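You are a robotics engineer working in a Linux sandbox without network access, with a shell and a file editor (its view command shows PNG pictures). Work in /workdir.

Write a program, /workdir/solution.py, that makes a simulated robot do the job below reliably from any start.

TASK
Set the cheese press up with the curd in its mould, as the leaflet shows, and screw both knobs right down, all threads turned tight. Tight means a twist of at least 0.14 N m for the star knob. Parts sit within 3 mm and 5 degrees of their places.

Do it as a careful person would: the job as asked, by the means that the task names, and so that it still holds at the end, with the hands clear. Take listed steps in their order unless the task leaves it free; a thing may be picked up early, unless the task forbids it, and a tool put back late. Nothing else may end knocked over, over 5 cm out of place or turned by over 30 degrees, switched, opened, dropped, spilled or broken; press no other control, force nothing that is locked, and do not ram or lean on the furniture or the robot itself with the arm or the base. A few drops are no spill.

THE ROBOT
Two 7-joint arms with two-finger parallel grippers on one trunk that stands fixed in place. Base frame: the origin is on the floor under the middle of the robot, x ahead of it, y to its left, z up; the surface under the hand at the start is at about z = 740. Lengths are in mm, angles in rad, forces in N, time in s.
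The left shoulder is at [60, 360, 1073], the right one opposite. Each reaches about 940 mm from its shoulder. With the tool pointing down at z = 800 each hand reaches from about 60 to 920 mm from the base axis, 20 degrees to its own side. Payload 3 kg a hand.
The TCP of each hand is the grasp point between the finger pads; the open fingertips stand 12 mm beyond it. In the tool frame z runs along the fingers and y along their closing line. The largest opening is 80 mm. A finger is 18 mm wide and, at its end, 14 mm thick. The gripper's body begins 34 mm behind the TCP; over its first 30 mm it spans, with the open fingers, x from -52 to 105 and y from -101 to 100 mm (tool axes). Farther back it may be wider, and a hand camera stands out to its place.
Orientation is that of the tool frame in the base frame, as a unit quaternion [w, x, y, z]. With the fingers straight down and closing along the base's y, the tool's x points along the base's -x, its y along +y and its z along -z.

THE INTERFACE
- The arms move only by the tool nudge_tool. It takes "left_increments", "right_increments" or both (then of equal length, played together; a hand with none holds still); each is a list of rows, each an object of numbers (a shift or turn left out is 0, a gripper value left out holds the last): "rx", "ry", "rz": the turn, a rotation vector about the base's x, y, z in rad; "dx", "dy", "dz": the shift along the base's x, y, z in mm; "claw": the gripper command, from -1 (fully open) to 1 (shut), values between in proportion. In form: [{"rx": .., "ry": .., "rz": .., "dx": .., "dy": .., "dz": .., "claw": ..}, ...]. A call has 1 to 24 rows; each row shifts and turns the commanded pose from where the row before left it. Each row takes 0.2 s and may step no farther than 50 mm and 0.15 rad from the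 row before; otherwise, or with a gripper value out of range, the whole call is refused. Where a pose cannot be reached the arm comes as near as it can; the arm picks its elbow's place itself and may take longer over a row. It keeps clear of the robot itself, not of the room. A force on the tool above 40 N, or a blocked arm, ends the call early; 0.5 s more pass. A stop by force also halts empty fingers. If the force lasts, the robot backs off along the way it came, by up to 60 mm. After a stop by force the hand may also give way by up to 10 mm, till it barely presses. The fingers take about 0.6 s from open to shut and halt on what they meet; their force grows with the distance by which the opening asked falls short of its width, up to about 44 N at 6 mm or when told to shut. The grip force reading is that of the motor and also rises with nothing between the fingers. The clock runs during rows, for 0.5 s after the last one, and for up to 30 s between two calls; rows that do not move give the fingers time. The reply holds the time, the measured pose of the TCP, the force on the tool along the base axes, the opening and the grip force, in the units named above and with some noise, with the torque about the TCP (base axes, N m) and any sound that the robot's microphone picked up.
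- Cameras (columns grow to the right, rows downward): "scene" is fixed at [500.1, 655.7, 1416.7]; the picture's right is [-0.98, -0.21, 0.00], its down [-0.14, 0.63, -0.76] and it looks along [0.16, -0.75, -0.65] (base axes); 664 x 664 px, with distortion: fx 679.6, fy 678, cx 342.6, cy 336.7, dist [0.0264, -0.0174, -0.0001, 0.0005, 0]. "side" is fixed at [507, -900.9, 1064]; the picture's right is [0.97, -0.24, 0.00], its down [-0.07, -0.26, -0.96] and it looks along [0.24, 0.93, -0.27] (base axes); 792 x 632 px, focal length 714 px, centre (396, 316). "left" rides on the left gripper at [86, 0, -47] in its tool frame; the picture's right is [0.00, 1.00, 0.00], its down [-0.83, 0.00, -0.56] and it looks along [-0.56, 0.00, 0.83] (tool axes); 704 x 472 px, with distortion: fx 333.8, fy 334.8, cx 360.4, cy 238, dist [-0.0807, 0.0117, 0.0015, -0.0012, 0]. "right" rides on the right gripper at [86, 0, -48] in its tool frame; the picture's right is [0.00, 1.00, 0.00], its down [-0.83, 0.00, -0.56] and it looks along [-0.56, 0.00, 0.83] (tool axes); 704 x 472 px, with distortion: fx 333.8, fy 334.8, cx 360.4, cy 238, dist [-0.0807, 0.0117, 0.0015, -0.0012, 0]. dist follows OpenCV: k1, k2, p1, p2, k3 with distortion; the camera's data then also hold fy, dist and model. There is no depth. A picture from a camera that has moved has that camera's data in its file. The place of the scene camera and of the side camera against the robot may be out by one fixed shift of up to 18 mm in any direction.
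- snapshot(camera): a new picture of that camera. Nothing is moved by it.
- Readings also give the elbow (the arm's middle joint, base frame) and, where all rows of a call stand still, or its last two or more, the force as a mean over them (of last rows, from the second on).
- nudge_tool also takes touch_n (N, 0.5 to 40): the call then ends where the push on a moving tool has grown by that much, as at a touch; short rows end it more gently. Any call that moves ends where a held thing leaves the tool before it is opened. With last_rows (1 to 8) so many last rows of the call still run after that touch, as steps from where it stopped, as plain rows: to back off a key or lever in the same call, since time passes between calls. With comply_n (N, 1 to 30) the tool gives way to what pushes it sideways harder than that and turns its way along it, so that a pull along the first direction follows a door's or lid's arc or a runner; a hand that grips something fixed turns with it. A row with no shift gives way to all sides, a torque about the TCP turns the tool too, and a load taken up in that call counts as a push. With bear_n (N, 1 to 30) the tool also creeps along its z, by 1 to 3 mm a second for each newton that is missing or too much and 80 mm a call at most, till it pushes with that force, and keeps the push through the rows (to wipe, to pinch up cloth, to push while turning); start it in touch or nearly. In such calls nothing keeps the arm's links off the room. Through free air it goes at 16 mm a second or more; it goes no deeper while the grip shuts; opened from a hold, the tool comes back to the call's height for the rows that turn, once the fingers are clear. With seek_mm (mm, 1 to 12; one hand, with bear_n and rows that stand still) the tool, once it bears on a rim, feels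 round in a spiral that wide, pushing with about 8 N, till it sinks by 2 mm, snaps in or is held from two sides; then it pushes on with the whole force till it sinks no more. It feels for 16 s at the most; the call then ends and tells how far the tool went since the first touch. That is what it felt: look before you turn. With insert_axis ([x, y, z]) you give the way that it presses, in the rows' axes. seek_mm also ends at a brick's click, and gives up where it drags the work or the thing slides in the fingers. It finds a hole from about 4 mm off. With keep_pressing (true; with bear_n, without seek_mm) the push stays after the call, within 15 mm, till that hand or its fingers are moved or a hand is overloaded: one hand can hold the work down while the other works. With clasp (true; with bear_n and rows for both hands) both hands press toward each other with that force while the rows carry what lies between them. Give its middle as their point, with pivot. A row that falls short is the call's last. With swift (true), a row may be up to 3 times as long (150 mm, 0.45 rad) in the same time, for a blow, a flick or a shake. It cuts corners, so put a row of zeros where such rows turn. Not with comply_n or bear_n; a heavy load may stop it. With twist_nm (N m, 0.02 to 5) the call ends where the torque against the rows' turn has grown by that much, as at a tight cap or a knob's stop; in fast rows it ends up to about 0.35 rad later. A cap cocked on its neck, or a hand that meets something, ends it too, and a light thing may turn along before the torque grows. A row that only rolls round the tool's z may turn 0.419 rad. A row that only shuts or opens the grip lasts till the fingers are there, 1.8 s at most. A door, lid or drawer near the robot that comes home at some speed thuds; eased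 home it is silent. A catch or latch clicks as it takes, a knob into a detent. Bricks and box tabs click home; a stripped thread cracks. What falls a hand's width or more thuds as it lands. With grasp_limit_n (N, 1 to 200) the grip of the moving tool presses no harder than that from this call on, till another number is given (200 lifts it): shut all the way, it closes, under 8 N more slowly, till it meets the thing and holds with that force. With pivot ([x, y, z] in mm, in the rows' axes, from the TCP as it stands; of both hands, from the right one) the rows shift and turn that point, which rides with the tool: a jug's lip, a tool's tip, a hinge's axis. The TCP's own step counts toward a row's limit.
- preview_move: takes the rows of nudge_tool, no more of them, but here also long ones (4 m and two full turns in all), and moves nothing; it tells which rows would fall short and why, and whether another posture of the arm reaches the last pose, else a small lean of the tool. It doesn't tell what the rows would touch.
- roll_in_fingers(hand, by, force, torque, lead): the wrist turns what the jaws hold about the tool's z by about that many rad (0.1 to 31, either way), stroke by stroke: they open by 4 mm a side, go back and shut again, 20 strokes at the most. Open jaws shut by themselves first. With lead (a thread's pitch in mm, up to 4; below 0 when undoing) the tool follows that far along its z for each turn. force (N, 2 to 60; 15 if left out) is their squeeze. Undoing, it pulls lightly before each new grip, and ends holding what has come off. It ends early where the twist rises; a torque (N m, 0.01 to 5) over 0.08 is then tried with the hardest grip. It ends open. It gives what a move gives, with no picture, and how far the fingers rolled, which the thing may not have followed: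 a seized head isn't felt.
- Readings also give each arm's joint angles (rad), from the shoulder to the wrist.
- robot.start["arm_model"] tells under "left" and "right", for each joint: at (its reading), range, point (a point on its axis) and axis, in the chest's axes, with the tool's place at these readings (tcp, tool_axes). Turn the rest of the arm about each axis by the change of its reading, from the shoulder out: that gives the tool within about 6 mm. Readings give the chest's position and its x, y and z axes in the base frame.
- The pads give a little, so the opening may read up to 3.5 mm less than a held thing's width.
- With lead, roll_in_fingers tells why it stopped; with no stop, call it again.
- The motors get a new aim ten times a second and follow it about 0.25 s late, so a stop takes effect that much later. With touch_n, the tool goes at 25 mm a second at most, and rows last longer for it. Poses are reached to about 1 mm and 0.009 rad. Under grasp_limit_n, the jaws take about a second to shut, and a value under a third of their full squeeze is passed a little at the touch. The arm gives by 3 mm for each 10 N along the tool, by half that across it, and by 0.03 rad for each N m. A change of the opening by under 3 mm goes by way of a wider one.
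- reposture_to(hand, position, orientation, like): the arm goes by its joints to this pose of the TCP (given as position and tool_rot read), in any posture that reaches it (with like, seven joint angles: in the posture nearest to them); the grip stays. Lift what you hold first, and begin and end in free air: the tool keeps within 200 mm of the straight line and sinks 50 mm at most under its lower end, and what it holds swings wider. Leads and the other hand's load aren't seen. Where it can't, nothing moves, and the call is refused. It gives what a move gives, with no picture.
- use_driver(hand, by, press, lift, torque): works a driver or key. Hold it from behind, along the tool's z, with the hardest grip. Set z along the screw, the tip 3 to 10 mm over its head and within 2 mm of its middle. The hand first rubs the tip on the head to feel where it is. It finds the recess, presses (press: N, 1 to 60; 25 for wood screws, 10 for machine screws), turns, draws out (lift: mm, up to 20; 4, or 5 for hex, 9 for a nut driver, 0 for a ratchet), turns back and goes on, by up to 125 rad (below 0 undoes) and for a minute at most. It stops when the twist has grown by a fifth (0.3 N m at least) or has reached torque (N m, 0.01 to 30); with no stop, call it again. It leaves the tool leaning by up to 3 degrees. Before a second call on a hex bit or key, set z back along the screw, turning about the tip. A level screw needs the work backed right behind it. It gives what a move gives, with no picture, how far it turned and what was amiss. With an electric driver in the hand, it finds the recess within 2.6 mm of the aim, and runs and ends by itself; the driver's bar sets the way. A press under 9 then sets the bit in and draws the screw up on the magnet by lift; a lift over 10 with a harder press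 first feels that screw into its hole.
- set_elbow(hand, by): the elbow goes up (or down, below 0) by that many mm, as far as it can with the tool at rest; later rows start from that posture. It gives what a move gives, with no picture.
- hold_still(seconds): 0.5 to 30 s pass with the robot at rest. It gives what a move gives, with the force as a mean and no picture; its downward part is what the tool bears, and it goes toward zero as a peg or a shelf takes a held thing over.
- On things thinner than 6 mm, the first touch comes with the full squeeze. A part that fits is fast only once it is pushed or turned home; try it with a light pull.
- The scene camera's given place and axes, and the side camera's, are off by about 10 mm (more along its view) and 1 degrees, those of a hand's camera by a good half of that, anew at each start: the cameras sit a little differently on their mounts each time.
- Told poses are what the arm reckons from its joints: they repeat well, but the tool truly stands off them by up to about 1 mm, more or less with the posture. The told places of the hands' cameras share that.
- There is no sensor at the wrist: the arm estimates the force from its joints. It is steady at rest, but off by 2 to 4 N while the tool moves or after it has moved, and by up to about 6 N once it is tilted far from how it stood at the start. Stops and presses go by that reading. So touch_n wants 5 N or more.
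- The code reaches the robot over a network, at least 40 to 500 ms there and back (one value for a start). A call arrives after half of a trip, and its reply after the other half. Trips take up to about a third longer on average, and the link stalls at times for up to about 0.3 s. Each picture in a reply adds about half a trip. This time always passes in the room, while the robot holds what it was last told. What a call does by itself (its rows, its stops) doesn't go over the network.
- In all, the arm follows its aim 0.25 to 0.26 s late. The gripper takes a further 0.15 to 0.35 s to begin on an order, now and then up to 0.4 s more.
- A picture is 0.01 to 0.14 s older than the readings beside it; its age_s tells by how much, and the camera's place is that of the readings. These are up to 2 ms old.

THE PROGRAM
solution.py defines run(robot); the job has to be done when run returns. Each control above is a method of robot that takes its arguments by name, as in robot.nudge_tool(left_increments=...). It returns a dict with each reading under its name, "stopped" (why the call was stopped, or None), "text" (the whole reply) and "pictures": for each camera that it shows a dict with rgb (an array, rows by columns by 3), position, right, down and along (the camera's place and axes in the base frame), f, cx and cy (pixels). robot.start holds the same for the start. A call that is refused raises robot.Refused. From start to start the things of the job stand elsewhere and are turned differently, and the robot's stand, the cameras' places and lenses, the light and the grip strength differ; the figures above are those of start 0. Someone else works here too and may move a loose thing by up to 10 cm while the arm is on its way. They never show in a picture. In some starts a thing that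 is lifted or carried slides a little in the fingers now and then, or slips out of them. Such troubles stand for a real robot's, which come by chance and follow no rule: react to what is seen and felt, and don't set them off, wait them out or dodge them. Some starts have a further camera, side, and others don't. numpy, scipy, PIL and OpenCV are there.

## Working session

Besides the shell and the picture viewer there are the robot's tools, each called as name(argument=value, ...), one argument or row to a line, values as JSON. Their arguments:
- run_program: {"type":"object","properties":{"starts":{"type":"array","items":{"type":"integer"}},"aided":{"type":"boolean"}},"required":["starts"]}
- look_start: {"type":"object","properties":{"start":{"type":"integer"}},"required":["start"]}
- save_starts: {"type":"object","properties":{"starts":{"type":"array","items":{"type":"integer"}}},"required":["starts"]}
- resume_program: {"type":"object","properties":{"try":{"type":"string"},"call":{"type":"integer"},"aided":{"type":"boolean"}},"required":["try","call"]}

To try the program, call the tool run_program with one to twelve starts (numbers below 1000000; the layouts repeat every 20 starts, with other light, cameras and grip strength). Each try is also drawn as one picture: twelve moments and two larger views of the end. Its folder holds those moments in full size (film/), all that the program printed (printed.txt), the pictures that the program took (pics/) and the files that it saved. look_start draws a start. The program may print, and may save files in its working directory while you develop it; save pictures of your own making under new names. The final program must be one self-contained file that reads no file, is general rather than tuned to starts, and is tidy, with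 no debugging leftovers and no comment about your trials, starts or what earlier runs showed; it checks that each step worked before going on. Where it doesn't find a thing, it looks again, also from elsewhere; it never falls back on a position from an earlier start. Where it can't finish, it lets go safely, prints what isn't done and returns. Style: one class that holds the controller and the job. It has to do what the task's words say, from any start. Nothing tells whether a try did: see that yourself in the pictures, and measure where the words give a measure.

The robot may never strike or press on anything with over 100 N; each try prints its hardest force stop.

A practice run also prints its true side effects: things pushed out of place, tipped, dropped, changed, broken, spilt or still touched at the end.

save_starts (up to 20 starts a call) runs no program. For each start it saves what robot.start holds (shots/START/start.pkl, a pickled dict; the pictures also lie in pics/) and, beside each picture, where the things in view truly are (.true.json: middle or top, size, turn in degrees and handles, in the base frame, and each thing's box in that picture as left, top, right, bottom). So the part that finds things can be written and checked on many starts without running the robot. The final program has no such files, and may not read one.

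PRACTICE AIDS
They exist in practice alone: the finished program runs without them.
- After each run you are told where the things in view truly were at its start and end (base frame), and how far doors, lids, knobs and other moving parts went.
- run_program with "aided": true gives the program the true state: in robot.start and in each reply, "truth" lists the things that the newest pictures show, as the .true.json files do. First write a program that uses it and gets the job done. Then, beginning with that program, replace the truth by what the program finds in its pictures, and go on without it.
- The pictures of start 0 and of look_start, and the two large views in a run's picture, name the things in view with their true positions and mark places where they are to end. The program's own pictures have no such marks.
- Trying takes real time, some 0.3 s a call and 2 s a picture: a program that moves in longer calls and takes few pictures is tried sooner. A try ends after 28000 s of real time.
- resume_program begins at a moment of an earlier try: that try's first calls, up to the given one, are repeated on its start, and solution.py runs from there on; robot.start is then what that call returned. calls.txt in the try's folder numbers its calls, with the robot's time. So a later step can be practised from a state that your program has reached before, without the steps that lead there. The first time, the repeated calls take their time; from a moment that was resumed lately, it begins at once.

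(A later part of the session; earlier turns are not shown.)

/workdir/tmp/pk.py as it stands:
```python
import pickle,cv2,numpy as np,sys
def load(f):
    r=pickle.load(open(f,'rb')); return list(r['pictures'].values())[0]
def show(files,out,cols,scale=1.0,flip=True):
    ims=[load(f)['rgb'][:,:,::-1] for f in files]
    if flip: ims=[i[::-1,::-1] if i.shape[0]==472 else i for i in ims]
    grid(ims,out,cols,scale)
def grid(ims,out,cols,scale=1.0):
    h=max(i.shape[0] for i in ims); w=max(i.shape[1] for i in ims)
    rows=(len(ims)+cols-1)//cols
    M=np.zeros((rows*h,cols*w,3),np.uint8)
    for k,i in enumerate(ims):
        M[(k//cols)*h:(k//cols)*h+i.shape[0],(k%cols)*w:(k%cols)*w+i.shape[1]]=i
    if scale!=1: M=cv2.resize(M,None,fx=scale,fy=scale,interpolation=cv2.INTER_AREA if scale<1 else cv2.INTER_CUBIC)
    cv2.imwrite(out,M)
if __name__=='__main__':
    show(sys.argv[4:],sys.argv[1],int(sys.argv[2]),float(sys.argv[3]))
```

```bash
cd /workdir && cat src/d_detect.py
```

```text
# ---------------------------------------------------------------- finding things on the table

TABLE, BOARD = 740.0, 7.7
AREA = (520.0, 1040.0, -700.0, 660.0)
CELL = 1.6
PARTS = {"tray": 1, "mould": 1, "curd": 1, "follower": 1, "pusher": 1, "oak bar": 1, "spring": 2, "red bar": 1,
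         "collar": 2, "knob": 2}
GROUNDS = ("base", "square board", "peg board")
ROUND = ("mould", "curd", "follower", "pusher", "spring", "collar")

# Against the bare table: log brightness, log red over green, log green over blue; then how far brightness strays.
COLOURS = {
    "base": (-0.29, -0.29, -0.40, 0.35), "tray": (0.15, -0.25, -0.34, 0.7), "mould": (0.45, -0.21, -0.33, 0.4),
    "curd": (0.41, -0.17, -0.11, 0.25), "follower": (0.07, -0.63, -0.68, 0.4), "pusher": (-0.03, 0.05, 0.01, 0.3),
    "oak bar": (-0.2, 0.06, 0.04, 0.3), "spring": (-0.25, -0.63, 0.0, 0.5), "red bar": (-0.35, 0.62, -0.27, 0.4),
    "collar": (-0.2, 0.01, 0.62, 0.6), "knob": (-0.65, -0.26, -0.38, 0.45), "square board": (0.19, -0.11, -0.12, 0.25),
    "peg board": (0.19, -0.11, -0.12, 0.25), "leaflet": (0.35, -0.21, -0.33, 0.4), "table": (0.0, 0.0, 0.0, 0.35),
}


def rest(level, turns=1, span=math.pi, tip=0.0, lift=0.0):
    """A way to lie: with its clearest outline at that level, tried at so many headings, tipped about y and lifted."""
    return Record(level=level, pose=shift(0, 0, lift) @ turn(tip * Y),
                  headings=(np.arange(turns) - turns // 2) * span / turns)


RESTS = {
    "base": [rest(22, 60)], "tray": [rest(16, 24, 2 * math.pi)], "mould": [rest(64)], "curd": [rest(46)],
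    "follower": [rest(7)], "pusher": [rest(35)], "oak bar": [rest(18, 60)], "spring": [rest(28)],
    "red bar": [rest(12, 60)], "collar": [rest(9)], "knob": [rest(18, 4, math.pi / 3)],
    "square board": [rest(8, 30, math.pi / 2)], "peg board": [rest(8, 60)],
    "leaflet": [rest(2, 21, 0.5, -57 * DEG, 2)],
}


def log_colour(image):
    logs = np.log(np.maximum(cv2.transform(image, np.linalg.inv(OPPONENT)), 0) + 6)
    return cv2.transform(logs, np.array([[1 / 3, 1 / 3, 1 / 3], [1, -1, 0], [0, 1, -1]]))


def likeness(colour, kind):
    """From 0 to 1, how much these colours, taken against the table's, are those of the kind."""
    *mean, stray = COLOURS[kind]
    spread = 0.055 + 0.16 * math.hypot(*mean[1:])
    return np.exp(-0.5 * (((colour - np.float32(mean)) / np.float32([stray, spread, spread])) ** 2).sum(-1))


def fingers_in(view):
    """The fingers and their pose in the camera's frame."""
    return fingers(view.opening), inverse(view.camera) @ view.tool


def beside_fingers(view):
    """A mask of the pixels that the fingers leave free."""
    mask = np.ones(view.image.shape[:2], np.uint8)
    shape, pose = fingers_in(view)
    for low, high in shape.boxes:
        corners = project(view, carry(pose, list(itertools.product(*zip(low - 1.5, high + 1.5)))))
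        cv2.fillConvexPoly(mask, cv2.convexHull(corners.astype(np.int32)), 0)
    return mask


def from_above(view, height, area):
    """The picture redrawn on a level plane, with the weight that each cell of it deserves."""
    x, y = np.meshgrid(*[np.arange(low + 1.5 * CELL, high, 4 * CELL) for low, high in (area[:2], area[2:])])
    points = carry(inverse(view.camera), np.stack([x, y, height + 0 * x], -1))
    weight = (points[..., 2] > 0.5 * np.abs(points[..., :2]).max(-1)) * (300 / np.linalg.norm(points, axis=-1)) ** 4
    pixels, weight = (cv2.resize(a.astype(np.float32), None, fx=4, fy=4) for a in (project(view, points), weight))
    free = cv2.remap(beside_fingers(view), pixels, None, cv2.INTER_NEAREST)
    return sample(view, pixels), np.minimum(weight, 2) * cv2.erode(free, np.ones((3, 3), np.uint8))


def table_colour(views):
    """The colour of the bare table in these pictures: the middle one of their wood colours."""
    colours = np.vstack([log_colour(image)[weight > 0.2] for image, weight in
                         (from_above(view, TABLE, AREA) for view in views)])
    return np.median(colours[(colours[:, 1] > 0.12) & (colours[:, 2] > 0.15)], 0)


def plan_view(views, height, area):
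    """What the views agree on in a level plane: the direction of its edges, and each view's colours."""
    edges, total, colours = 0.0, 0.02, []
    for view in views:
        image, weight = from_above(view, height, area)
        dx, dy = (cv2.Sobel(image, cv2.CV_32F, k, 1 - k) / (8 * (image[..., :1] + 30)) for k in (1, 0))
        xx, yy, xy = (dx * dx).sum(-1), (dy * dy).sum(-1), (dx * dy).sum(-1)
        edges = edges + np.stack([xx - yy, 2 * xy]) * weight / (xx + yy + 0.03 ** 2)
        total = total + weight
        colours.append((log_colour(image) - view.table, weight))
    return Record(edges=edges / total, total=total, colours=colours)


def coloured(plan, kind):
    return sum(likeness(colour, kind) * weight for colour, weight in plan.colours) / plan.total


def stencil(points, values, half):
    grid = np.zeros((2 * half + 1, 2 * half + 1), np.float32)
    cells = np.clip(np.rint(points[:, :2] / CELL).astype(int) + half, 0, 2 * half)
    np.add.at(grid, (cells[:, 1], cells[:, 0]), values / len(points))
    return grid


def guesses(kind, way, plan, ground, area, count):
    """The poses at which the outline and the colour of a shape that lies that way best meet the plan view."""
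    shape, colour = SHAPES[kind], coloured(plan, kind)
    pose = way.pose
    eye = carry(inverse(pose), 1e4 * Z)
    edges = edges_from(shape, eye)
    edges = edges[~hidden(shape, edges[:, :3], eye)]
    points, tangents, face = carry(pose, edges[:, :3]), edges[:, 3:] @ pose[:3, :3].T, carry(pose, shape.skin[::3])
    near = (np.abs(points[:, 2] - way.level) < 7) & (np.abs(tangents[:, 2]) < 0.9)
    points, tangents, face = points[near], tangents[near], face[np.abs(face[:, 2] - way.level - 19) < 21]
    half = int(np.linalg.norm(np.vstack([points, face])[:, :2], axis=1).max() / CELL) + 2
    scores = []
    for angle in way.headings:
        turned = carry(turn(angle * Z), points)
        double = 2 * (np.arctan2(tangents[:, 0], -tangents[:, 1]) + angle)
        outline = sum(cv2.filter2D(channel, -1, stencil(turned, values, half), borderType=cv2.BORDER_CONSTANT)
                      for channel, values in zip(plan.edges, (np.cos(double), np.sin(double))))
        filling = cv2.filter2D(colour, -1, stencil(carry(turn(angle * Z), face), 1.0, half),
                               borderType=cv2.BORDER_CONSTANT)
        scores.append(np.maximum(outline, 0) * filling)
    best, found = np.max(scores, 0), []
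    for _ in range(count):
        row, column = np.unravel_index(best.argmax(), best.shape)
        angle = way.headings[np.argmax([score[row, column] for score in scores])]
        place = shift(area[0] + CELL * column, area[2] + CELL * row, ground)
        found.append((float(best[row, column]), place @ turn(angle * Z) @ pose))
        cv2.circle(best, (int(column), int(row)), int(min(shape.radius, 25) / CELL) + 2, 0, -1)
    return found


def thing_sight(view, shape, pose, others=(), first=0):
    """A shape in a view, behind the fingers and other things; six parameters from the first on move it."""
    back = inverse(view.camera)
    blockers = [fingers_in(view)] + [(SHAPES[other.kind], back @ other.pose) for other in others]
    return Record(view=view, shape=shape, blockers=blockers, depends=range(first, first + 6),
                  pose=lambda change: back @ nudged(pose, change[first:first + 6]))


def showing(views, kind, pose):
    """The views that show this thing best."""
    def distance(view):
        middle = carry(inverse(view.camera) @ pose, SHAPES[kind].height / 2 * Z)
        inside = middle[2] > 20 and in_picture(view, project(view, middle), -SHAPES[kind].radius / 2)
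        return np.linalg.norm(middle) if inside else math.inf
    ranked = sorted(views, key=distance)
    return [view for view in ranked[:5] if distance(view) < min(650, 1.7 * distance(ranked[0]) + 150)]


def colour_share(sights, kind):
    """How much the visible surface of the sighted thing has the colour of its kind."""
    shares = []
    for sight in sights:
        pose, shape = sight.pose(np.zeros(6)), sight.shape
        skin = shape.skin[::len(shape.skin) // 300]
        points = carry(pose, skin[~hidden(shape, skin, inverse(pose)[:3, 3])])
        pixels = project(sight.view, points)
        keep = in_picture(sight.view, pixels) & (points[:, 2] > 20)
        for other, where in sight.blockers:
            keep &= ~hidden(other, carry(inverse(where), points), inverse(where)[:3, 3], 0.4)
        if keep.any():
            shares.append(likeness(log_colour(sample(sight.view, pixels[None, keep]))[0] - sight.view.table, kind))
    return float(np.concatenate(shares).mean()) if shares else 0.0


def ground_under(points, others):
    """The height of the table, a board or the base's plate at these points."""
    heights = np.full(len(points), TABLE)
    for other in others:
        if other.kind in GROUNDS:
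            (_, high), = SHAPES[other.kind].boxes
            inside = (np.abs(carry(inverse(other.pose), points)[:, :2]) < high[:2]).all(1)
            heights[inside] = np.maximum(heights[inside], TABLE + high[2])
    return heights


def resting(kind, way, pose, others, sway):
    """How a thing that lies that way, with its outline about where the pose has it, rests on the ground.
    Over an edge it tips as if its weight were shifted by sway."""
    seen = carry(pose @ inverse(way.pose), way.level * Z)
    level = turn(heading(pose @ inverse(way.pose)) * Z)
    skin = carry(level @ way.pose, SHAPES[kind].skin[::3])
    skin, lean = skin[skin[:, 2] < skin[:, 2].min() + 8], np.eye(4)
    lowest = skin[:, 2].min()
    for _ in range(2):
        foot = seen - way.level * lean[:3, 2]
        needed = ground_under(skin + foot, others) - skin[:, 2] + lowest
        plane = linprog([1, *sway], -np.c_[np.ones(len(skin)), skin[:, :2]], -needed,
                        bounds=[(None, None), (-0.55, 0.55), (-0.55, 0.55)]).x
        lean = turn_between(Z, [-plane[1], -plane[2], 1])
    return shift(*(seen - way.level * lean[:3, 2])[:2], plane[0]) @ lean @ level @ way.pose


def way_of(kind, pose):
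    return min(RESTS[kind], key=lambda way: abs(way.pose[2, 2] - pose[2, 2]))


def tray_heading(views, pose):
    """The tray's pose, turned about its axis to where its spout and its pins show best."""
    turned = [pose @ turn(angle * DEG * Z) for angle in range(-27, 28, 3)]
    fits = [fit([thing_sight(view, TRAY_MARKS, one) for view in views], [0.3, 0.3, 0.2, 0, 0, 0.03]) for one in turned]
    best = np.argmax([share for _, share in fits])
    return turned[best] @ turn(fits[best][0][5] * Z)


def settle(kind, pose, views, others=(), slack=3.0):
    """Fits a thing to the views: resting on the ground or, where that shows clearly better, leaning freely."""
    shape, views, seeds = SHAPES[kind], showing(views, kind, pose), []
    for sway in ((0, 0), (4, 4), (-4, 4), (-4, -4), (4, -4)) if kind in PARTS else ():
        seed = resting(kind, way_of(kind, pose), pose, others, sway)
        if all(np.abs(difference(seed, other)[2:] * (0.5, 30, 30, 0)).max() > 1 for other in seeds):
            seeds.append(seed)
    spin = 0.0 if kind in ROUND and pose[2, 2] > 0.7 else min(0.15, 2 * slack / shape.radius)
    blockers, tried = [other for other in others if other.kind == "base"], []

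    def attempt(seed, rise, lean, tries, handicap):
        sights = [thing_sight(view, shape, seed, blockers) for view in views]
        change, share = fit_widely(sights, np.array([slack, slack, rise, lean, lean, spin]), tries, 0.62)
        tried.append((share - handicap, share, nudged(seed, change)))

    for seed in seeds or [pose]:
        leaning = seed[2, 2] < 0.9995 and kind in PARTS
        attempt(seed, *((1.2, 0.03) if leaning else (0.7, 0.003)), 2, 0.01 * len(tried))
    if kind in PARTS and 0.3 < max(entry[1] for entry in tried) < 0.6:
        attempt(max(tried, key=lambda entry: entry[0])[2], 4, min(0.15, 9 / shape.radius), 3, 0.1)
    _, share, pose = max(tried, key=lambda entry: entry[0])
    if kind == "tray":
        pose, share = fit_standing(views, kind, tray_heading(views, pose), blockers, [1, 1, 0.5, 0.005, 0.005, 0.01], 1)
    colour = colour_share([thing_sight(view, shape, pose, blockers) for view in views], kind)
    return Record(kind=kind, pose=pose, share=share, colour=colour, score=share * math.sqrt(colour))


def overlap(thing, other):
    """Whether two things would stand in the same place."""
    gap = np.linalg.norm(carry(thing.pose, SHAPES[thing.kind].height / 2 * Z)
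                         - carry(other.pose, SHAPES[other.kind].height / 2 * Z))
    reach = min(20, max(SHAPES[thing.kind].radius, SHAPES[other.kind].radius))
    return gap < reach and (thing.kind in PARTS) == (other.kind in PARTS)


def detect(kind, views, plans, count, area=AREA, others=()):
    """So many of the likeliest things of a kind in the views, best first, apart from the others.
    plans keeps the plan views for the next call."""
    found = []
    for way, ground in itertools.product(RESTS[kind], (0, BOARD) if kind in PARTS else (0,)):
        height = TABLE + 4 * round((ground + way.level) / 4)
        if height not in plans:
            plans[height] = plan_view(views, height, area)
        found += guesses(kind, way, plans[height], TABLE + ground, area, 4 if kind in PARTS else 1)
    things = []
    for likelihood, pose in sorted(found, key=lambda guess: -guess[0]):
        sure = [thing for thing in things if thing.share > 0.55 and thing.colour > 0.15]
        if len(sure) >= count or likelihood < 0.04:
            break
        if not any(overlap(Record(kind=kind, pose=pose), other) for other in [*sure, *others]):
            things.append(settle(kind, pose, views, others))
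    kept = []
    for thing in sorted(things, key=lambda thing: -thing.score):
        if not any(overlap(thing, other) for other in [*kept, *others]):
            kept.append(thing)
    return kept[:count]


def face_pins(base, views):
    """Turns the base round if its pins show better at the other side."""
    pins = model([circle(2.9, z, x, y, 1.0) for x, y in BASE_PINS for z in (DECK, DECK + 7)],
                 [(x, y, 0, 2.9, DECK, DECK + 8) for x, y in BASE_PINS])
    base.pose = max((base.pose, base.pose @ turn(math.pi * Z)), key=lambda pose: fit(
        [thing_sight(view, pins, pose) for view in showing(views, "base", pose)], [0.5, 0.5, 0.5, 0, 0, 0])[1])


def adjust(views, mounts, things):
    """Fits the cameras' mounts and the things' poses together to all views, and gives the mounts."""
    first = {hand: 6 * k for k, hand in enumerate(mounts)}
    sights = [pad_sight(view, mounts[view.hand], first[view.hand]) for view in views]
    for place, thing in zip(itertools.count(6 * len(mounts), 6), things):
        for view in showing(views, thing.kind, thing.pose):
            def pose(change, view=view, thing=thing, place=place):
                camera = view.tool @ nudged(mounts[view.hand], change[first[view.hand]:][:6])
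                return inverse(camera) @ nudged(thing.pose, change[place:place + 6])
            sights.append(Record(view=view, shape=SHAPES[thing.kind], blockers=[fingers_in(view)], pose=pose,
                                 depends=np.r_[first[view.hand] + np.arange(6), place + np.arange(6)]))
    spreads = [[1, 1, 1, 0.008, 0.008, 0.008]] * len(mounts)
    spreads += [[2, 2, 0.7, 0.002, 0.002, 0 if thing.kind in ROUND else 0.01] for thing in things]
    changes = fit(sights, np.ravel(spreads))[0].reshape(-1, 6)
    for thing, change in zip(things, changes[len(mounts):]):
        thing.pose = nudged(thing.pose, change)
    return {hand: nudged(mounts[hand], change) for hand, change in zip(mounts, changes)}


def clasped(kind, grip):
    """A part's pose in the tool's frame as the shut pads square it: a frame between the pads, and the part in that."""
    pads = carry(inverse(grip), 5 * Z)
    middle = np.array([pads[0] * kind.endswith("bar"), 0, pads[2]])
    frame, axis = shift(*carry(grip, middle)), unit(grip[:3, 2] * (1, 0, 1))
    frame[:3, :3] = np.c_[np.cross(Y, axis), Y, axis]
    frame[1, 3] = math.copysign(50.5, frame[1, 3]) if kind == "tray" else 0
    spin = heading(inverse(frame) @ grip)
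    if kind.endswith("bar"):
        spin = math.pi * round(spin / math.pi)
    return frame, turn(spin * Z) @ shift(*-middle)


def fit_held(view, kind, grip):
    """A held part's pose in the tool's frame and how well it shows there: as it was, unless it has clearly slid."""
    shape = COIL if kind == "spring" else SHAPES[kind]
    squash = np.diag([1, min(1, (view.opening - 0.5) / 54.2) if kind == "curd" else 1, 1, 1])
    spin = {"tray": 0.03, "knob": 0.1, "spring": 0.5}.get(kind, 0.0 if kind in ROUND else 0.006)
    spread = np.array([1.0, 0.4, 1.0, 0.03 if kind == "tray" else 0.008, 0.025, spin])

    def attempt(grip, wider, tries):
        frame, local = clasped(kind, grip)
        seen = inverse(view.camera) @ view.tool @ frame
        sight = Record(view=view, shape=shape, blockers=[fingers_in(view)], depends=range(6),
                       pose=lambda change: seen @ nudged(np.eye(4), change) @ squash @ local)
        change, share = fit_widely([sight], spread * (wider, 1, wider, 1, wider, 1), tries, 1.0, 7 + 2 * wider)
        return frame @ nudged(np.eye(4), change) @ local, share

    def best(wider, tries):
        grips = [grip @ turn(k * math.pi / 3 * Z) for k in range(6 if kind == "spring" else 1)]
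        found = max((attempt(one, wider, tries // len(grips) + 1) for one in grips), key=lambda entry: entry[1])
        if kind == "tray":
            found = inverse(view.tool) @ tray_heading([view], view.tool @ found[0]), found[1]
        return attempt(found[0], 1, 1) if kind == "tray" or wider > 1 else found

    steady, slid = best(1, 1), best(5, 30)
    return slid if slid[1] > steady[1] + 0.05 else steady


def fit_standing(views, kind, pose, others, spread, tries=3, enough=0.5):
    """A thing's pose near the given one, behind the others and what the hand held, and how well it shows there."""
    sights = [thing_sight(view, SHAPES[kind], pose, [*others, *view.load]) for view in views]
    change, share = fit_widely(sights, np.array(spread, float), tries, enough, 12 if tries > 1 else 0)
    return nudged(pose, change), share


def fit_rod_tops(views, base, rods):
    """The base's pose, shifted so that the tops of these rods are just where the views show them."""
    sights = []
    for view, x in itertools.product(views, rods):
        sights.append(thing_sight(view, SHAPES["rod top"], base, view.load))
        sights[-1].pose = lambda change, pose=sights[-1].pose, x=x: pose(change) @ shift(x)
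    change, share = fit(sights, [0.7, 0.7, 0.5, 0, 0, 0.003 * (len(rods) - 1)])
    return nudged(base, change), share
```

```bash
cd /workdir && cat tmp/rv.py tmp/plan1.py tmp/dev.py tmp/mnt.py; ls tmp | head -100; ls runs
```

```text
from dev import *
import json
def load_run(run):
    d=glob.glob(f'/workdir/runs/{run}*')[0]; D=pickle.load(open(d+'/looks.pkl','rb')); D['dir']=d
    if D['bare'] is not None: D['bare']=np.unpackbits(D['bare'])[:MAP_SIZE.prod()]>0
    return D
def get(D,call):
    LL=[l for l in D['looks'] if 'view' in l]; k=[l['call'] for l in LL].index(call); L=LL[k]; v=Record(**L['view'])
    F=sorted([f for f in glob.glob(f"{D['dir']}/pics/*.png") if f.endswith(('left.png','right.png'))],key=lambda f:int(os.path.basename(f).split('_')[0])); f=F[len(F)-len(LL)+k]
    v.rgb=cv2.imread(f)[:,:,::-1]; im=cv2.transform(np.asarray(v.rgb,np.float32),OPPONENT); im[...,1:]=cv2.GaussianBlur(im[...,1:],(0,0),0.7); v.image=im
    return v,Record(**L['state'])
def state(D,call):
    return Record(**[l for l in D['looks'] if l['call']<=call][-1]['state'])
def items(v,S,only=None):
    back=inverse(v.camera); T=[]
    for t in S.things:
        pose=v.tool@S.held.grip if S.held and t is S.held.part else t.pose
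        if only is None or t.kind in only: T.append((SHAPES[t.kind],back@pose))
    return [(s,p,[fingers_in(v)]+[o for o in T if o[1] is not p]) for s,p in T]
def full(v,its,gamma=0.8):
    im=(255*(v.rgb[:,:,::-1]/255.)**gamma).astype(np.uint8).copy()
    for shape,pose,bl in its:
        t=trace(v,shape,pose,bl,3)
        if t is None: continue
        ok=(t.strength*np.exp(-0.5*(t.places/0.8)**2)).max(1)
        for (x,y),o in zip(t.pixels,ok): cv2.circle(im,(int(x*16),int(y*16)),12,(0,255,0) if o>0.4 else (255,0,255),-1,cv2.LINE_AA,4)
    return im[::-1,::-1]
if __name__=='__main__':
    D=load_run(sys.argv[1]); ims=[]
    for a in sys.argv[2:]:
        raw=a.endswith('r'); v,S=get(D,int(a.rstrip('r'))); ims.append(full(v,[] if raw else items(v,S)))
    grid(ims,'tmp/m1.png',min(2,len(ims)),1.0 if len(ims)<=4 else 0.75)
from fing import *
import time,sys
ORDER=[('tray',0),('mould',0),('curd',0),('follower',0),('pusher',0),('oak bar',0),('spring',-80),('spring',80),('red bar',0),('collar',-80),('collar',80),('knob',-80),('knob',80)]
def world(s):
    TP=tposes(s); sh={5:-100,3:-50,6:-50,11:-50,18:-100,7:100,13:100,14:200,15:100,8:50,10:50,19:50}.get(s,0)
    O=[Record(kind=k,pose=T) for k,T,t in TP if k not in PARTS]
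    for t in O:
        if t.kind=='base': t.pose[2,3]=TABLE
    if not any(t.kind=='peg board' for t in O): O.append(Record(kind='peg board',pose=shift(750,-315+sh,740)@turn(-Z*math.pi/2)))
    if not any(t.kind=='square board' for t in O): O.append(Record(kind='square board',pose=shift(750,245+sh,740)))
    O.append(Record(kind='leaflet',pose=shift(922,-30+sh,740)@RESTS['leaflet'][0].pose))
    G=list(O)
    for k,T,t in TP:
        if k in PARTS: O.append(Record(kind=k,pose=resting(k,RESTS[k][0],T,G,(0,0))))
    bare=np.ones(MAP_SIZE,bool); bare[:545-380]=0; bare[:,800+430+sh:]=0
    return O,bare.ravel()
if __name__=='__main__':
  for s in [int(a) for a in sys.argv[1:]] or range(20):
    O,bare=world(s); base=[t for t in O if t.kind=='base'][0]; out=[]; t0=time.time(); done=[]
    for k,x in ORDER:
        seat=base.pose@shift(x,0,HANDLING[k].seat)
        part=min([t for t in O if t.kind==k and not any(t is d for d in done)],key=lambda t:np.linalg.norm(t.pose[:2,3]-seat[:2,3])); oth=[t for t in O if t is not part]; o=k[:3]+':'
        for it in range(3):
            p=plan_move(part,seat,oth,bare); g=inverse(part.pose)@p.tool
            o+=f"{p.hand[0].upper()}{p.cost:.0f}"+(f"<{math.asin(g[2,0])/DEG:.0f}" if abs(g[2,0])>.01 else '')
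            if p.spot is None: break
            part.pose=p.spot; o+=f"@{p.spot[0,3]:.0f},{p.spot[1,3]:.0f}>"
        if p.spot is None and np.isfinite(p.cost):
            w=seatings(relief(oth),p.hand,k,seat,g[None]); 
            if w.rises[0]>1: o+=f"d{w.rises[0]:.0f}"
        part.pose=seat; done.append(part); out.append(o)
    print(s,'%.0fs'%(time.time()-t0),' '.join(out),flush=True)
import sys,glob,pickle,os
sys.path.insert(0,'/workdir/tmp')
from pk import grid
for _f in sorted(glob.glob('/workdir/src/[a-y]_*.py')): exec(compile(open(_f).read(),_f,'exec'))
np.set_printoptions(suppress=True,precision=3,linewidth=200)
if 'CAMERA_MOUNT' not in globals():
    CAMERA_MOUNT=shift(86,0,-47.5); CAMERA_MOUNT[:3,:3]=Rotation.from_matrix(np.array([[0,1,0],[-0.8269,0,-0.5624],[-0.5624,0,0.8269]]).T).as_matrix()
def loadv(f):
    r=pickle.load(open(f,'rb')); h,p=list(r['pictures'].items())[0]; st=r['read']
    v=make_view(h,p,st[h+'_position'],st[h+'_grip_width']); v.rgb=p['rgb']; v.f=f; v.told=np.array(p['position']); return v
def overlay(v,items,size=360,pad=12,box=None,gamma=0.75,raw=False):
    U=[]
    for shape,pose,bl in items:
        t=trace(v,shape,pose,bl,3)
        if t is not None:
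            ok=(t.strength*np.exp(-0.5*(t.places/0.8)**2)).max(1); U.append(np.c_[t.pixels,ok])
    U=np.vstack(U) if U else np.array([[352,236,0.]])
    if box is None:
        lo=U[:,:2].min(0)-pad; hi=U[:,:2].max(0)+pad; c=(lo+hi)/2; s=(hi-lo).max()
    else: c=np.array(box[:2],float); s=box[2]
    k=size/s; A=np.array([[-k,0,size/2+k*c[0]],[0,-k,size/2+k*c[1]]])
    im=cv2.warpAffine((255*(v.rgb[:,:,::-1]/255.)**gamma).astype(np.uint8),A,(size,size),flags=cv2.INTER_CUBIC)
    if not raw:
      for x,y,o in U:
        q=A@[x,y,1]; cv2.circle(im,(int(q[0]*16),int(q[1]*16)),14,(0,255,0) if o>0.4 else (255,0,255),-1,cv2.LINE_AA,4)
    return im
def truth(s):
    import json
    th={}
    for c in ['left','right','scene','side']:
        for t in json.load(open(f'/workdir/shots/{s%20}/pics/000_{c}.true.json'))['things']:
            if 'size' in t: th[(t['name'],tuple(t['centre']))]=t
    return list(th.values())
from rv import *
import time
D=load_run(sys.argv[1]); L=[l['call'] for l in D['looks'] if 'view' in l][:8]; V=[get(D,c)[0] for c in L]; ims=[]
for h in ('left','right'):
    W=[v for v in V if v.hand==h]; t0=time.time()
    sights,spread=[pad_sight(v,CAMERA_MOUNT) for v in W],np.array([6,6,6,.007,.007,.007])
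    ch,sh=fit_widely(sights[::2],spread,400,0.85,16); ch,sh2=fit(sights,spread,0,ch); print(h,ch,sh,sh2,time.time()-t0,[v.opening for v in W])
    v=W[0]
    for s in (1,-1):
        C=inverse(nudged(CAMERA_MOUNT,ch)); c=project(v,carry(C,[0,s*46,0])); ims.append(overlay(v,[(pad_marks(v.opening),C,[])],400,box=(c[0],c[1],150),gamma=.6))
grid(ims,'tmp/m1.png',4)
ba.py
ba_left0.pkl
ba_left1.pkl
ba_right0.pkl
ba_right1.pkl
base.py
c.py
curd.py
det1.py
det2.py
dev.py
dims.pkl
dims.py
e1.py
e2.py
e3.py
ebase.py
fing.py
fing2.py
found0.pkl
found1.pkl
found2.pkl
found24.pkl
found25.pkl
found26.pkl
found27.pkl
found28.pkl
found29.pkl
found3.pkl
found30.pkl
found31.pkl
held.py
lay.py
lay.txt
lay2.py
m1.png
m2.png
m3.png
mnt.py
mont.py
mounts.pkl
o1.txt
o2.txt
pk.py
plan1.py
rv.py
spr.py
spr2.py
spr3.py
spr4.py
tray.py
tray2.py
z.py
002_start0
003_start0
004_start0
004_start1
004_start2
004_start3
005_start0
006_start0
007_start24
007_start25
007_start26
007_start27
007_start28
007_start29
007_start30
007_start31
008_start0
009_start0
009_start10
009_start5
009_start7
```

```bash
cd /workdir && cut -c1-220 runs/009_start0/log.txt | head -230
```

```text
[27]     base [602.5 -18.7 740.4] h89.8 t0.1 0.70 0.76
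[27]     square board [748.4 236.4 738.5] h-1.7 t0.1 0.77 0.71
[27]     peg board [ 749.8 -315.1  738.8] h-90.0 t0.1 0.80 0.63
[27]     leaflet [918.3 -62.2 743.4] h0.1 t57.4 0.69 0.60
[27]     tray [809.8 289.4 748.4] h-91.7 t0.2 0.76 0.70
[27]     mould [857.6 148.2 747.1] h-0.0 t0.2 0.69 0.73
[27]     curd [675.6 320.8 748. ] h-0.0 t0.4 0.61 0.49
[27]     follower [567.8 176.8 740.2] h-0.0 t0.2 0.69 0.65
[27]     pusher [797.1  57.  739.4] h0.0 t0.2 0.72 0.35
[27]     oak bar [ 921.9 -324.9  745.4] h5.4 t3.4 0.70 0.64
[27]     spring [ 565.2 -230.3  739.5] h0.0 t0.3 0.77 0.40
[27]     spring [ 836.2 -439.9  739.2] h0.0 t0.1 0.71 0.41
[27]     red bar [ 785.1 -315.1  747.4] h-89.9 t0.2 0.83 0.52
[27]     collar [ 671.8 -203.1  747.5] h-0.0 t0.1 0.76 0.23
[27]     collar [ 717.9 -263.   747.4] h0.0 t0.2 0.72 0.25
[27]     knob [ 570.1 -175.7  739.5] h-12.5 t0.1 0.76 0.34
[27]     knob [ 612.8 -274.2  740.2] h-35.8 t8.3 0.72 0.34
[27]     left [ 1.17 -0.19  2.73][-0.2 -0.2 -0.5]
[27]     right [1.32 2.33 0.84][-0.2 -0.4  0.1]
[27] == tray 0 t=49.6 cpu=23
[27]     plan_move tray left cost 5.8 lean -0 open 17 spot [790.  280.  747.7] h120.0 t0.0
[34]     sure tray [810.2 289.1 748.1] h-91.7 t0.1 0.85 0.75 True
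[37]     sure tray [810.1 289.2 748. ] h-91.7 t0.1 0.84 0.72 True
[40]     shut w 2.5 g 43.9
[43]     fit_held tray 0.82 [ 0.14 -0.58 -0.29][ 0.  -0.  -0.4]
[48]     fit_held tray 0.81 [-0.14  0.03  0.11][0.2 0.  0.3]
[49]     let go [ 299.7 -186.6    8.4] h30.2 t0.2 F [-0.9, 1.5, -1.2]
[51] == tray 0 t=119.0 cpu=25
[51]     plan_move tray left cost 1.6 lean -0 open 17 spot None
[57]     sure tray [790.9 280.3 747.9] h120.3 t0.1 0.82 0.66 True
[60]     sure tray [790.9 280.2 748.2] h120.3 t0.2 0.73 0.66 True
[63]     shut w 2.5 g 44.2
[66]     fit_held tray 0.76 [-0.4  -0.59  0.29][-0.  -0.1  0.2]
[66]   insert
[69]     fit_held tray 0.82 [-0.03  0.02  0.05][0.  0.1 0.2]
[69]     fit_standing base n1 0.85 [-0.73 -0.6  -0.43][ 0.1  0.  -0.1]
[73]     fit_held tray 0.79 [ 0.04 -0.04  0.02][ 0.   0.  -0.1]
[73]     fit_standing base n2 0.81 [ 0.22 -0.06  0.16][0. 0. 0.]
[77]     fit_held tray 0.85 [-0.03 -0.02  0.02][ 0.1 -0.   0.1]
[77]     fit_standing base n3 0.79 [ 0.04 -0.01 -0.01][ 0. -0.  0.]
[80]     let go [ 0.4  0.2 24.4] h0.0 t0.3 F [0.8, 0.2, -0.5]
[84]     fit_standing tray n1 0.87 [-0.09 -0.05  0.28][0.1 0.1 0. ]
[84] == mould 0 t=174.8 cpu=26
[84]     plan_move mould left cost 5.5 lean -18 open 80 spot [790.  240.  747.7] h0.0 t0.0
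[89]     sure mould [858.  147.9 747.3] h0.0 t0.1 0.79 0.62 True
[92]     sure mould [858.1 147.9 747. ] h0.0 t0.1 0.72 0.66 True
[95]     shut w 63.0 g 44.1
[98]     fit_held mould 0.82 [ 0.26 -0.3  -0.28][ 0.4  0.2 -0.1]
[102]     fit_held mould 0.88 [0.03 0.01 0.02][-0.  0.  0.]
[103]     let go [ 260.4 -186.3    7.7] h-99.8 t0.4 F [0.0, 0.5, 0.8]
[105] == mould 0 t=212.0 cpu=27
[105]     plan_move mould left cost 0.0 lean -0 open 80 spot None
[110]     sure mould [789.9 240.3 747.3] h-10.0 t0.1 0.75 0.65 True
[113]     sure mould [789.9 240.3 747.2] h-10.0 t0.0 0.71 0.65 True
[116]     shut w 63.2 g 44.5
[119]     fit_held mould 0.73 [0.13 0.5  0.21][-0.5  0.2 -0. ]
[119]   insert
[122]     fit_held mould 0.76 [0.05 0.02 0.  ][-0.  0. -0.]
[122]     fit_standing base n1 0.84 [-0.12 -0.08 -0.04][0.1 0.  0. ]
[122]     fit_standing tray n1 0.88 [ 0.3   0.24 -0.16][-0. -0.  0.]
[126]     fit_held mould 0.78 [-0.03 -0.02 -0.02][ 0. -0. -0.]
[126]     fit_standing base n2 0.84 [-0.06  0.    0.07][ 0.1  0.  -0. ]
[126]     fit_standing tray n2 0.87 [0.03 0.01 0.05][-0. -0. -0.]
[130]     fit_held mould 0.76 [ 0.   -0.02 -0.02][ 0. -0. -0.]
[130]     fit_standing base n3 0.73 [0.23 0.12 0.15][ 0.1 -0.1  0.1]
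[130]     fit_standing tray n3 0.72 [ 0.01  0.06 -0.03][ 0.  -0.  -0.2]
[133]     let go [ 0.1 -0.4 27.7] h-150.0 t0.2 F [-1.5, -1.1, -0.2]
[137]     fit_standing mould n1 0.72 [ 0.13 -0.04 -0.1 ][-0.  0. -0.]
[137] == curd 0 t=258.1 cpu=27
[137]     plan_move curd left cost 1.8 lean -0 open 74 spot None
[143]     sure curd [676.  320.1 747.5] h-0.0 t0.0 0.71 0.48 True
[146]     sure curd [676.1 320.2 747.1] h-0.0 t0.0 0.68 0.39 True
[149]     shut w 50.2 g 1.7
[152]     fit_held curd 0.64 [-0.63 -0.1   0.26][ 0.2  0.1 -0. ]
[152]   insert
[158]     fit_held curd 0.76 [ 0.03 -0.02 -0.03][ 0. -0. -0.]
[158]     fit_standing base n1 0.83 [-0.16 -0.05 -0.15][ 0.1  0.1 -0. ]
[158]     fit_standing mould n1 0.75 [-0.06  0.02  0.34][ 0.1  0.  -0. ]
[162]     fit_held curd 0.76 [-0.03 -0.01  0.03][ 0.  0. -0.]
[162]     fit_standing base n2 0.83 [ 0.05 -0.   -0.07][ 0.1  0.1 -0. ]
[162]     fit_standing mould n2 0.75 [-0.06  0.09  0.01][0. 0. 0.]
[165]     let go [ 0.5  0.1 56.8] h-140.0 t0.2 F [-0.4, -1.4, -0.2]
[169]     fit_standing curd n1 0.76 [-0.95  0.69 -0.41][ 0.3  0.2 -0. ]
[169] == follower 0 t=312.4 cpu=28
[169]     plan_move follower left cost 0.3 lean -0 open 36 spot None
[174]     sure follower [567.5 176.3 740.3] h-0.0 t0.0 0.87 0.40 True
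[177]     sure follower [567.5 176.3 740.4] h-0.0 t0.1 0.84 0.41 True
[180]     shut w 14.5 g 43.9
[183]     fit_held follower 0.80 [-0.25  0.04  0.64][0.  0.5 0. ]
[183]   insert
[186]     fit_held follower 0.82 [-0.16 -0.    0.05][-0.1 -0.1  0. ]
[186]     fit_standing base n1 0.84 [-0.08  0.26 -0.1 ][0.1 0.1 0. ]
[186]     fit_standing mould n1 0.65 [-0.05 -0.06  0.05][ 0.  0. -0.]
[190]     fit_held follower 0.82 [ 0.05 -0.04  0.01][ 0.1  0.1 -0. ]
[190]     fit_standing base n2 0.83 [ 0.01 -0.05 -0.07][ 0.   0.1 -0. ]
[190]     fit_standing mould n2 0.66 [-0.04  0.07  0.08][ 0.  0. -0.]
[194]     fit_held follower 0.82 [ 0.07  0.05 -0.08][-0.1 -0.   0. ]
[194]     fit_standing base n3 0.82 [ 0.13 -0.05  0.05][ 0.   0.1 -0. ]
[194]     fit_standing mould n3 0.66 [ 0.    0.02 -0.12][-0. -0.  0.]
[197]     let go [ 0.5 -0.1 79.8] h-120.2 t0.4 F [0.2, -1.4, 1.1]
[201]     fit_standing follower n1 0.80 [-1.08  1.19  1.13][ 0.2  0.3 -0. ]
[201] == pusher 0 t=361.7 cpu=29
[201]     plan_move pusher left cost 2.2 lean -6 open 55.6 spot None
[206]     sure pusher [796.6  57.1 740. ] h0.0 t0.1 0.71 0.32 True
[209]     sure pusher [796.7  56.9 739.6] h0.0 t0.1 0.70 0.30 True
[212]     shut w 34.5 g 43.8
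[215]     fit_held pusher 0.75 [-0.24 -0.15  0.29][ 0.4  0.  -0. ]
[215]   insert
[220]     fit_held pusher 0.81 [ 0.09  0.06 -0.07][-0.1 -0.   0. ]
[220]     fit_standing base n1 0.84 [ 0.05 -0.01  0.38][0.1 0.  0. ]
[220]     fit_standing follower n1 0.83 [ 0.04  0.15 -0.04][ 0.  0. -0.]
[224]     fit_held pusher 0.78 [ 0.15  0.03 -0.12][-0.  -0.1  0. ]
[224]     fit_standing base n2 0.83 [-0.12  0.05 -0.01][ 0.1  0.1 -0. ]
[224]     fit_standing follower n2 0.77 [ 0.32 -0.37 -0.59][ 0.  0. -0.]
[227]     let go [ 1.   0.3 84.4] h-79.6 t0.5 F [-0.4, 0.4, -0.3]
[231]     fit_standing pusher n1 0.85 [-0.33  0.44  0.25][-0.1  0.   0. ]
[231] == oak bar 0 t=406.8 cpu=30
[231]     plan_move oak bar right cost 9.5 lean -18 open 70 spot [570. 300. 740.] h75.0 t0.0
[239]     sure oak bar [ 922.3 -324.4  745.3] h5.4 t3.3 0.71 0.61 True
[242]     sure oak bar [ 922.3 -324.4  745.5] h5.4 t3.2 0.70 0.53 True
[245]     shut w 39.5 g 44.2
[248]     fit_held oak bar 0.65 [-0.43 -0.25  0.05][0.  0.1 0.3]
[253]     fit_held oak bar 0.67 [-0.01 -0.02 -0.01][-0.4  0.   0.1]
[254]     let go [318.6  32.9   0. ] h-14.6 t0.3 F [-1.5, -1.0, -3.0]
[256] == oak bar 0 t=459.4 cpu=31
[256]     plan_move oak bar left cost 2.2 lean 9 open 70 spot None
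[263]     sure oak bar [569.8 298.6 739. ] h75.4 t0.3 0.86 0.20 True
[266]     sure oak bar [569.9 298.6 739.2] h75.4 t0.2 0.81 0.18 True
[269]     shut w 39.5 g 44.0
[272]     fit_held oak bar 0.70 [0.34 0.04 0.1 ][0.3 0.2 0. ]
[272]   insert
[278]     fit_held oak bar 0.73 [-0.03 -0.01  0.16][-0.2  0.2 -0. ]
[278]     fit_standing base n1 0.81 [ 0.15 -0.27 -0.65][ 0.   0.1 -0.2]
[278]     fit_rod_tops 0.73 [ 0.18 -0.12 -0.3 ][-0. -0. -0.]
[282]     fit_held oak bar 0.71 [0.   0.07 0.05][-0.2  0.1 -0.1]
[282]     fit_standing base n2 0.82 [-0.11  0.28  0.43][0.1 0.1 0. ]
[282]     fit_rod_tops 0.76 [ 0.25 -0.22 -0.08][-0. -0. -0.]
[286]     fit_held oak bar 0.73 [ 0.02 -0.03  0.02][ 0.2 -0.   0. ]
[286]     fit_standing base n3 0.82 [-0.25  0.21  0.09][0.1 0.1 0. ]
[286]     fit_rod_tops 0.76 [ 0.25 -0.21 -0.09][-0. -0. -0.]
[289]     let go [  0.6  -0.4 146.2] h-179.9 t0.2 F [-0.1, 0.0, -1.1]
[293]     fit_standing oak bar n1 0.89 [ 0.45 -0.1   0.99][-0.1  0.1 -0.1]
[293] == spring -80.0 t=527.5 cpu=33
[293]     plan_move spring right cost 0.9 lean -0 open 35.6 spot None
[300]     sure spring [ 564.8 -230.6  741. ] h0.0 t0.0 0.75 0.42 True
[303]     sure spring [ 564.9 -230.5  740.5] h0.0 t0.2 0.72 0.40 True
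[306]     shut w 15.0 g 44.5
[309]     fit_held spring 0.63 [-2.08 -0.05  0.04][ 0.2 -3.5  0. ]
[309]   insert
[314]     fit_held spring 0.68 [-0.42  0.36 -0.08][-0.5 -1.6 -0. ]
[314]     fit_standing base n1 0.84 [0.42 1.09 0.58][-0.  -0.   0.2]
[314]     fit_rod_tops 0.71 [-0.37  0.01  0.14][-0. -0. -0.]
[318]     fit_held spring 0.65 [-0.05 -0.04  0.1 ][-0.1  0.6 -0. ]
[318]     fit_standing base n2 0.82 [ 0.43 -0.18  0.08][-0.  -0.1 -0. ]
[318]     fit_rod_tops 0.69 [-0.77  0.1   0.57][-0. -0. -0.]
[321]     let go [-79.8  -0.2 149.4] h-120.1 t0.4 F [4.3, 1.3, 0.4]
[325]     fit_standing spring n1 0.74 [-1.81 -0.12  2.42][-0.1 -2.2 -0. ]
[325] == spring 80.0 t=583.7 cpu=33
[325]     plan_move spring right cost 1.2 lean 6 open 35.6 spot None
[331]     sure spring [ 836.9 -439.6  742.2] h-0.0 t0.2 0.79 0.41 True
[334]     sure spring [ 836.7 -439.8  741.5] h-0.0 t0.2 0.70 0.44 True
[337]     shut w 15.0 g 44.1
[340]     fit_held spring 0.69 [ 1.03  0.03 -1.22][ 0.7 -2.1  0.1]
[340]   insert
[346]     fit_held spring 0.65 [-0.14  0.09  0.56][-0.4  1.8 -0. ]
[346]     fit_standing base n1 0.83 [ 0.39 -0.11 -0.2 ][-0.  -0.   0.1]
[346]     fit_rod_tops 0.70 [-0.11  0.01 -0.04][0. 0. 0.]
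[350]     fit_held spring 0.67 [ 0.05 -0.02 -0.07][ 0.2 -0.2  0. ]
[350]     fit_standing base n2 0.80 [0.1  0.06 0.2 ][-0. -0. -0.]
[350]     fit_rod_tops 0.73 [-0.28 -0.06  0.05][-0. -0.  0.]
[353]     let go [ 79.6   0.8 149.1] h150.2 t0.1 F [-2.7, -2.8, -1.6]
[357]     fit_standing spring n1 0.76 [0.29 0.21 2.06][ 0.5 -1.1  0. ]
[357] == red bar 0 t=639.8 cpu=34
[357]     plan_move red bar right cost 0.1 lean -0 open 54 spot None
[362]     sure red bar [ 784.8 -314.5  747.9] h-90.0 t0.0 0.89 0.35 True
[365]     sure red bar [ 784.9 -314.4  747.7] h-90.0 t0.0 0.87 0.30 True
[368]     shut w 23.5 g 44.0
[371]     fit_held red bar 0.85 [-0.31  0.02  0.02][0.1 0.1 0.1]
[371]   insert
[376]     fit_held red bar 0.83 [0.06 0.04 0.46][-0.   0.4 -0. ]
[376]     fit_standing base n1 0.85 [-0.71  0.04  0.52][-0.  -0.1  0.2]
[376]     fit_rod_tops 0.74 [ 0.6   0.25 -0.44][-0.  -0.  -0.4]
[380]     fit_held red bar 0.89 [-0.01 -0.01  0.02][-0.2  0.   0. ]
[380]     fit_standing base n2 0.83 [ 0.55  0.02 -0.89][-0.1 -0.   0.1]
[380]     fit_rod_tops 0.75 [-0.21  0.17 -0.04][-0.  0.  0.]
[384]     fit_held red bar 0.88 [-0.04  0.06 -0.2 ][-0.  -0.2 -0. ]
[384]     fit_standing base n3 0.85 [ 0.05 -0.14  0.07][-0. -0.  0.]
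[384]     fit_rod_tops 0.75 [-0.05  0.14 -0.07][-0.  0. -0.]
[387]     let go [  0.2  -0.3 166.5] h-179.9 t0.3 F [-1.2, 0.1, -2.5]
[391]     fit_standing red bar n1 0.84 [0.71 0.06 1.65][-0.1 -0.3  0. ]
[391] == collar -80.0 t=695.0 cpu=35
[391]     plan_move collar right cost 0.3 lean 6 open 42 spot None
[396]     sure collar [ 671.7 -202.5  747.6] h-0.0 t0.0 0.84 0.40 True
[399]     sure collar [ 671.7 -202.6  747.8] h-0.0 t0.0 0.81 0.36 True
[402]     shut w 20.8 g 44.0
[405]     fit_held collar 0.79 [-0.32 -0.01  0.4 ][ 0.2 -0.1  0. ]
[405]   insert
[410]     fit_held collar 0.87 [-0.2   0.09  0.14][-0.3  0.1 -0. ]
[410]     fit_standing base n1 0.73 [-0.38 -0.85  0.61][-0.1  0.  -0.1]
[410]     fit_rod_tops 0.66 [-0.01  0.37  0.48][-0.  0. -0.]
[414]     fit_held collar 0.82 [-0.02 -0.07 -0.03][ 0.4 -0.3  0. ]
[414]     fit_standing base n2 0.76 [ 0.23 -0.39 -0.59][-0.1  0.  -0.1]
[414]     fit_rod_tops 0.63 [0.07 0.44 0.31][-0. -0.  0.]
[417]     let go [-79.5   0.  177.9] h-170.1 t0.3 F [-0.2, -1.7, -2.5]
[421]     fit_standing collar n1 0.81 [0.12 0.35 0.59][0.2 0.2 0. ]
[421] == collar 80.0 t=741.0 cpu=36
[421]     plan_move collar right cost 0.1 lean -0 open 42 spot None
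[426]     sure collar [ 718.4 -262.3  747.3] h0.0 t0.1 0.79 0.28 True
[429]     sure collar [ 718.2 -262.5  747.8] h0.0 t0.2 0.79 0.28 True
[432]     shut w 20.2 g 43.6
[435]     fit_held collar 0.89 [-0.06  0.01 -0.34][ 0.1  0.2 -0. ]
[435]   insert
[440]     fit_held collar 0.91 [-0.16 -0.01  0.06][-0.1 -0.3  0. ]
[440]     fit_standing base n1 0.81 [ 0.21  0.21 -0.28][ 0.  -0.   0.1]
[440]     fit_rod_tops 0.71 [-0.31 -0.2   0.4 ][0. 0. 0.]
[444]     fit_held collar 0.92 [ 0.01 -0.02 -0.01][ 0.1 -0.1 -0. ]
[444]     fit_standing base n2 0.80 [ 0.35  0.27 -0.55][0.  0.  0.1]
[444]     fit_rod_tops 0.66 [ 0.16  0.05 -0.16][ 0.  0. -0.]
[447]     let go [ 79.9   0.1 179.3] h-99.7 t0.3 F [-1.7, -0.1, -1.4]
[451]     fit_standing collar n1 0.79 [-0.02  0.25  0.77][ 0.2 -0.   0. ]
[451] == knob -80.0 t=786.8 cpu=37
[451]     plan_move knob right cost 1.7 lean 6 open 54 spot None
[456]     sure knob [ 569.8 -176.1  739.3] h-12.8 t0.0 0.74 0.29 True
[459]     sure knob [ 569.8 -175.8  740.1] h-12.8 t0.2 0.73 0.30 True
[462]     shut w 34.0 g 44.1
[465]     fit_held knob 0.76 [-0.41 -0.01  0.28][-0.  -0.1 -0.1]
[465]   insert
[470]     fit_held knob 0.76 [0.05 0.06 0.02][-0.   0.1  0. ]
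[470]     fit_standing base n1 0.79 [-0.4  -0.51  0.16][-0.1 -0.  -0.1]
[470]     fit_rod_tops 0.59 [0.   0.35 0.1 ][-0.  0.  0.]
```

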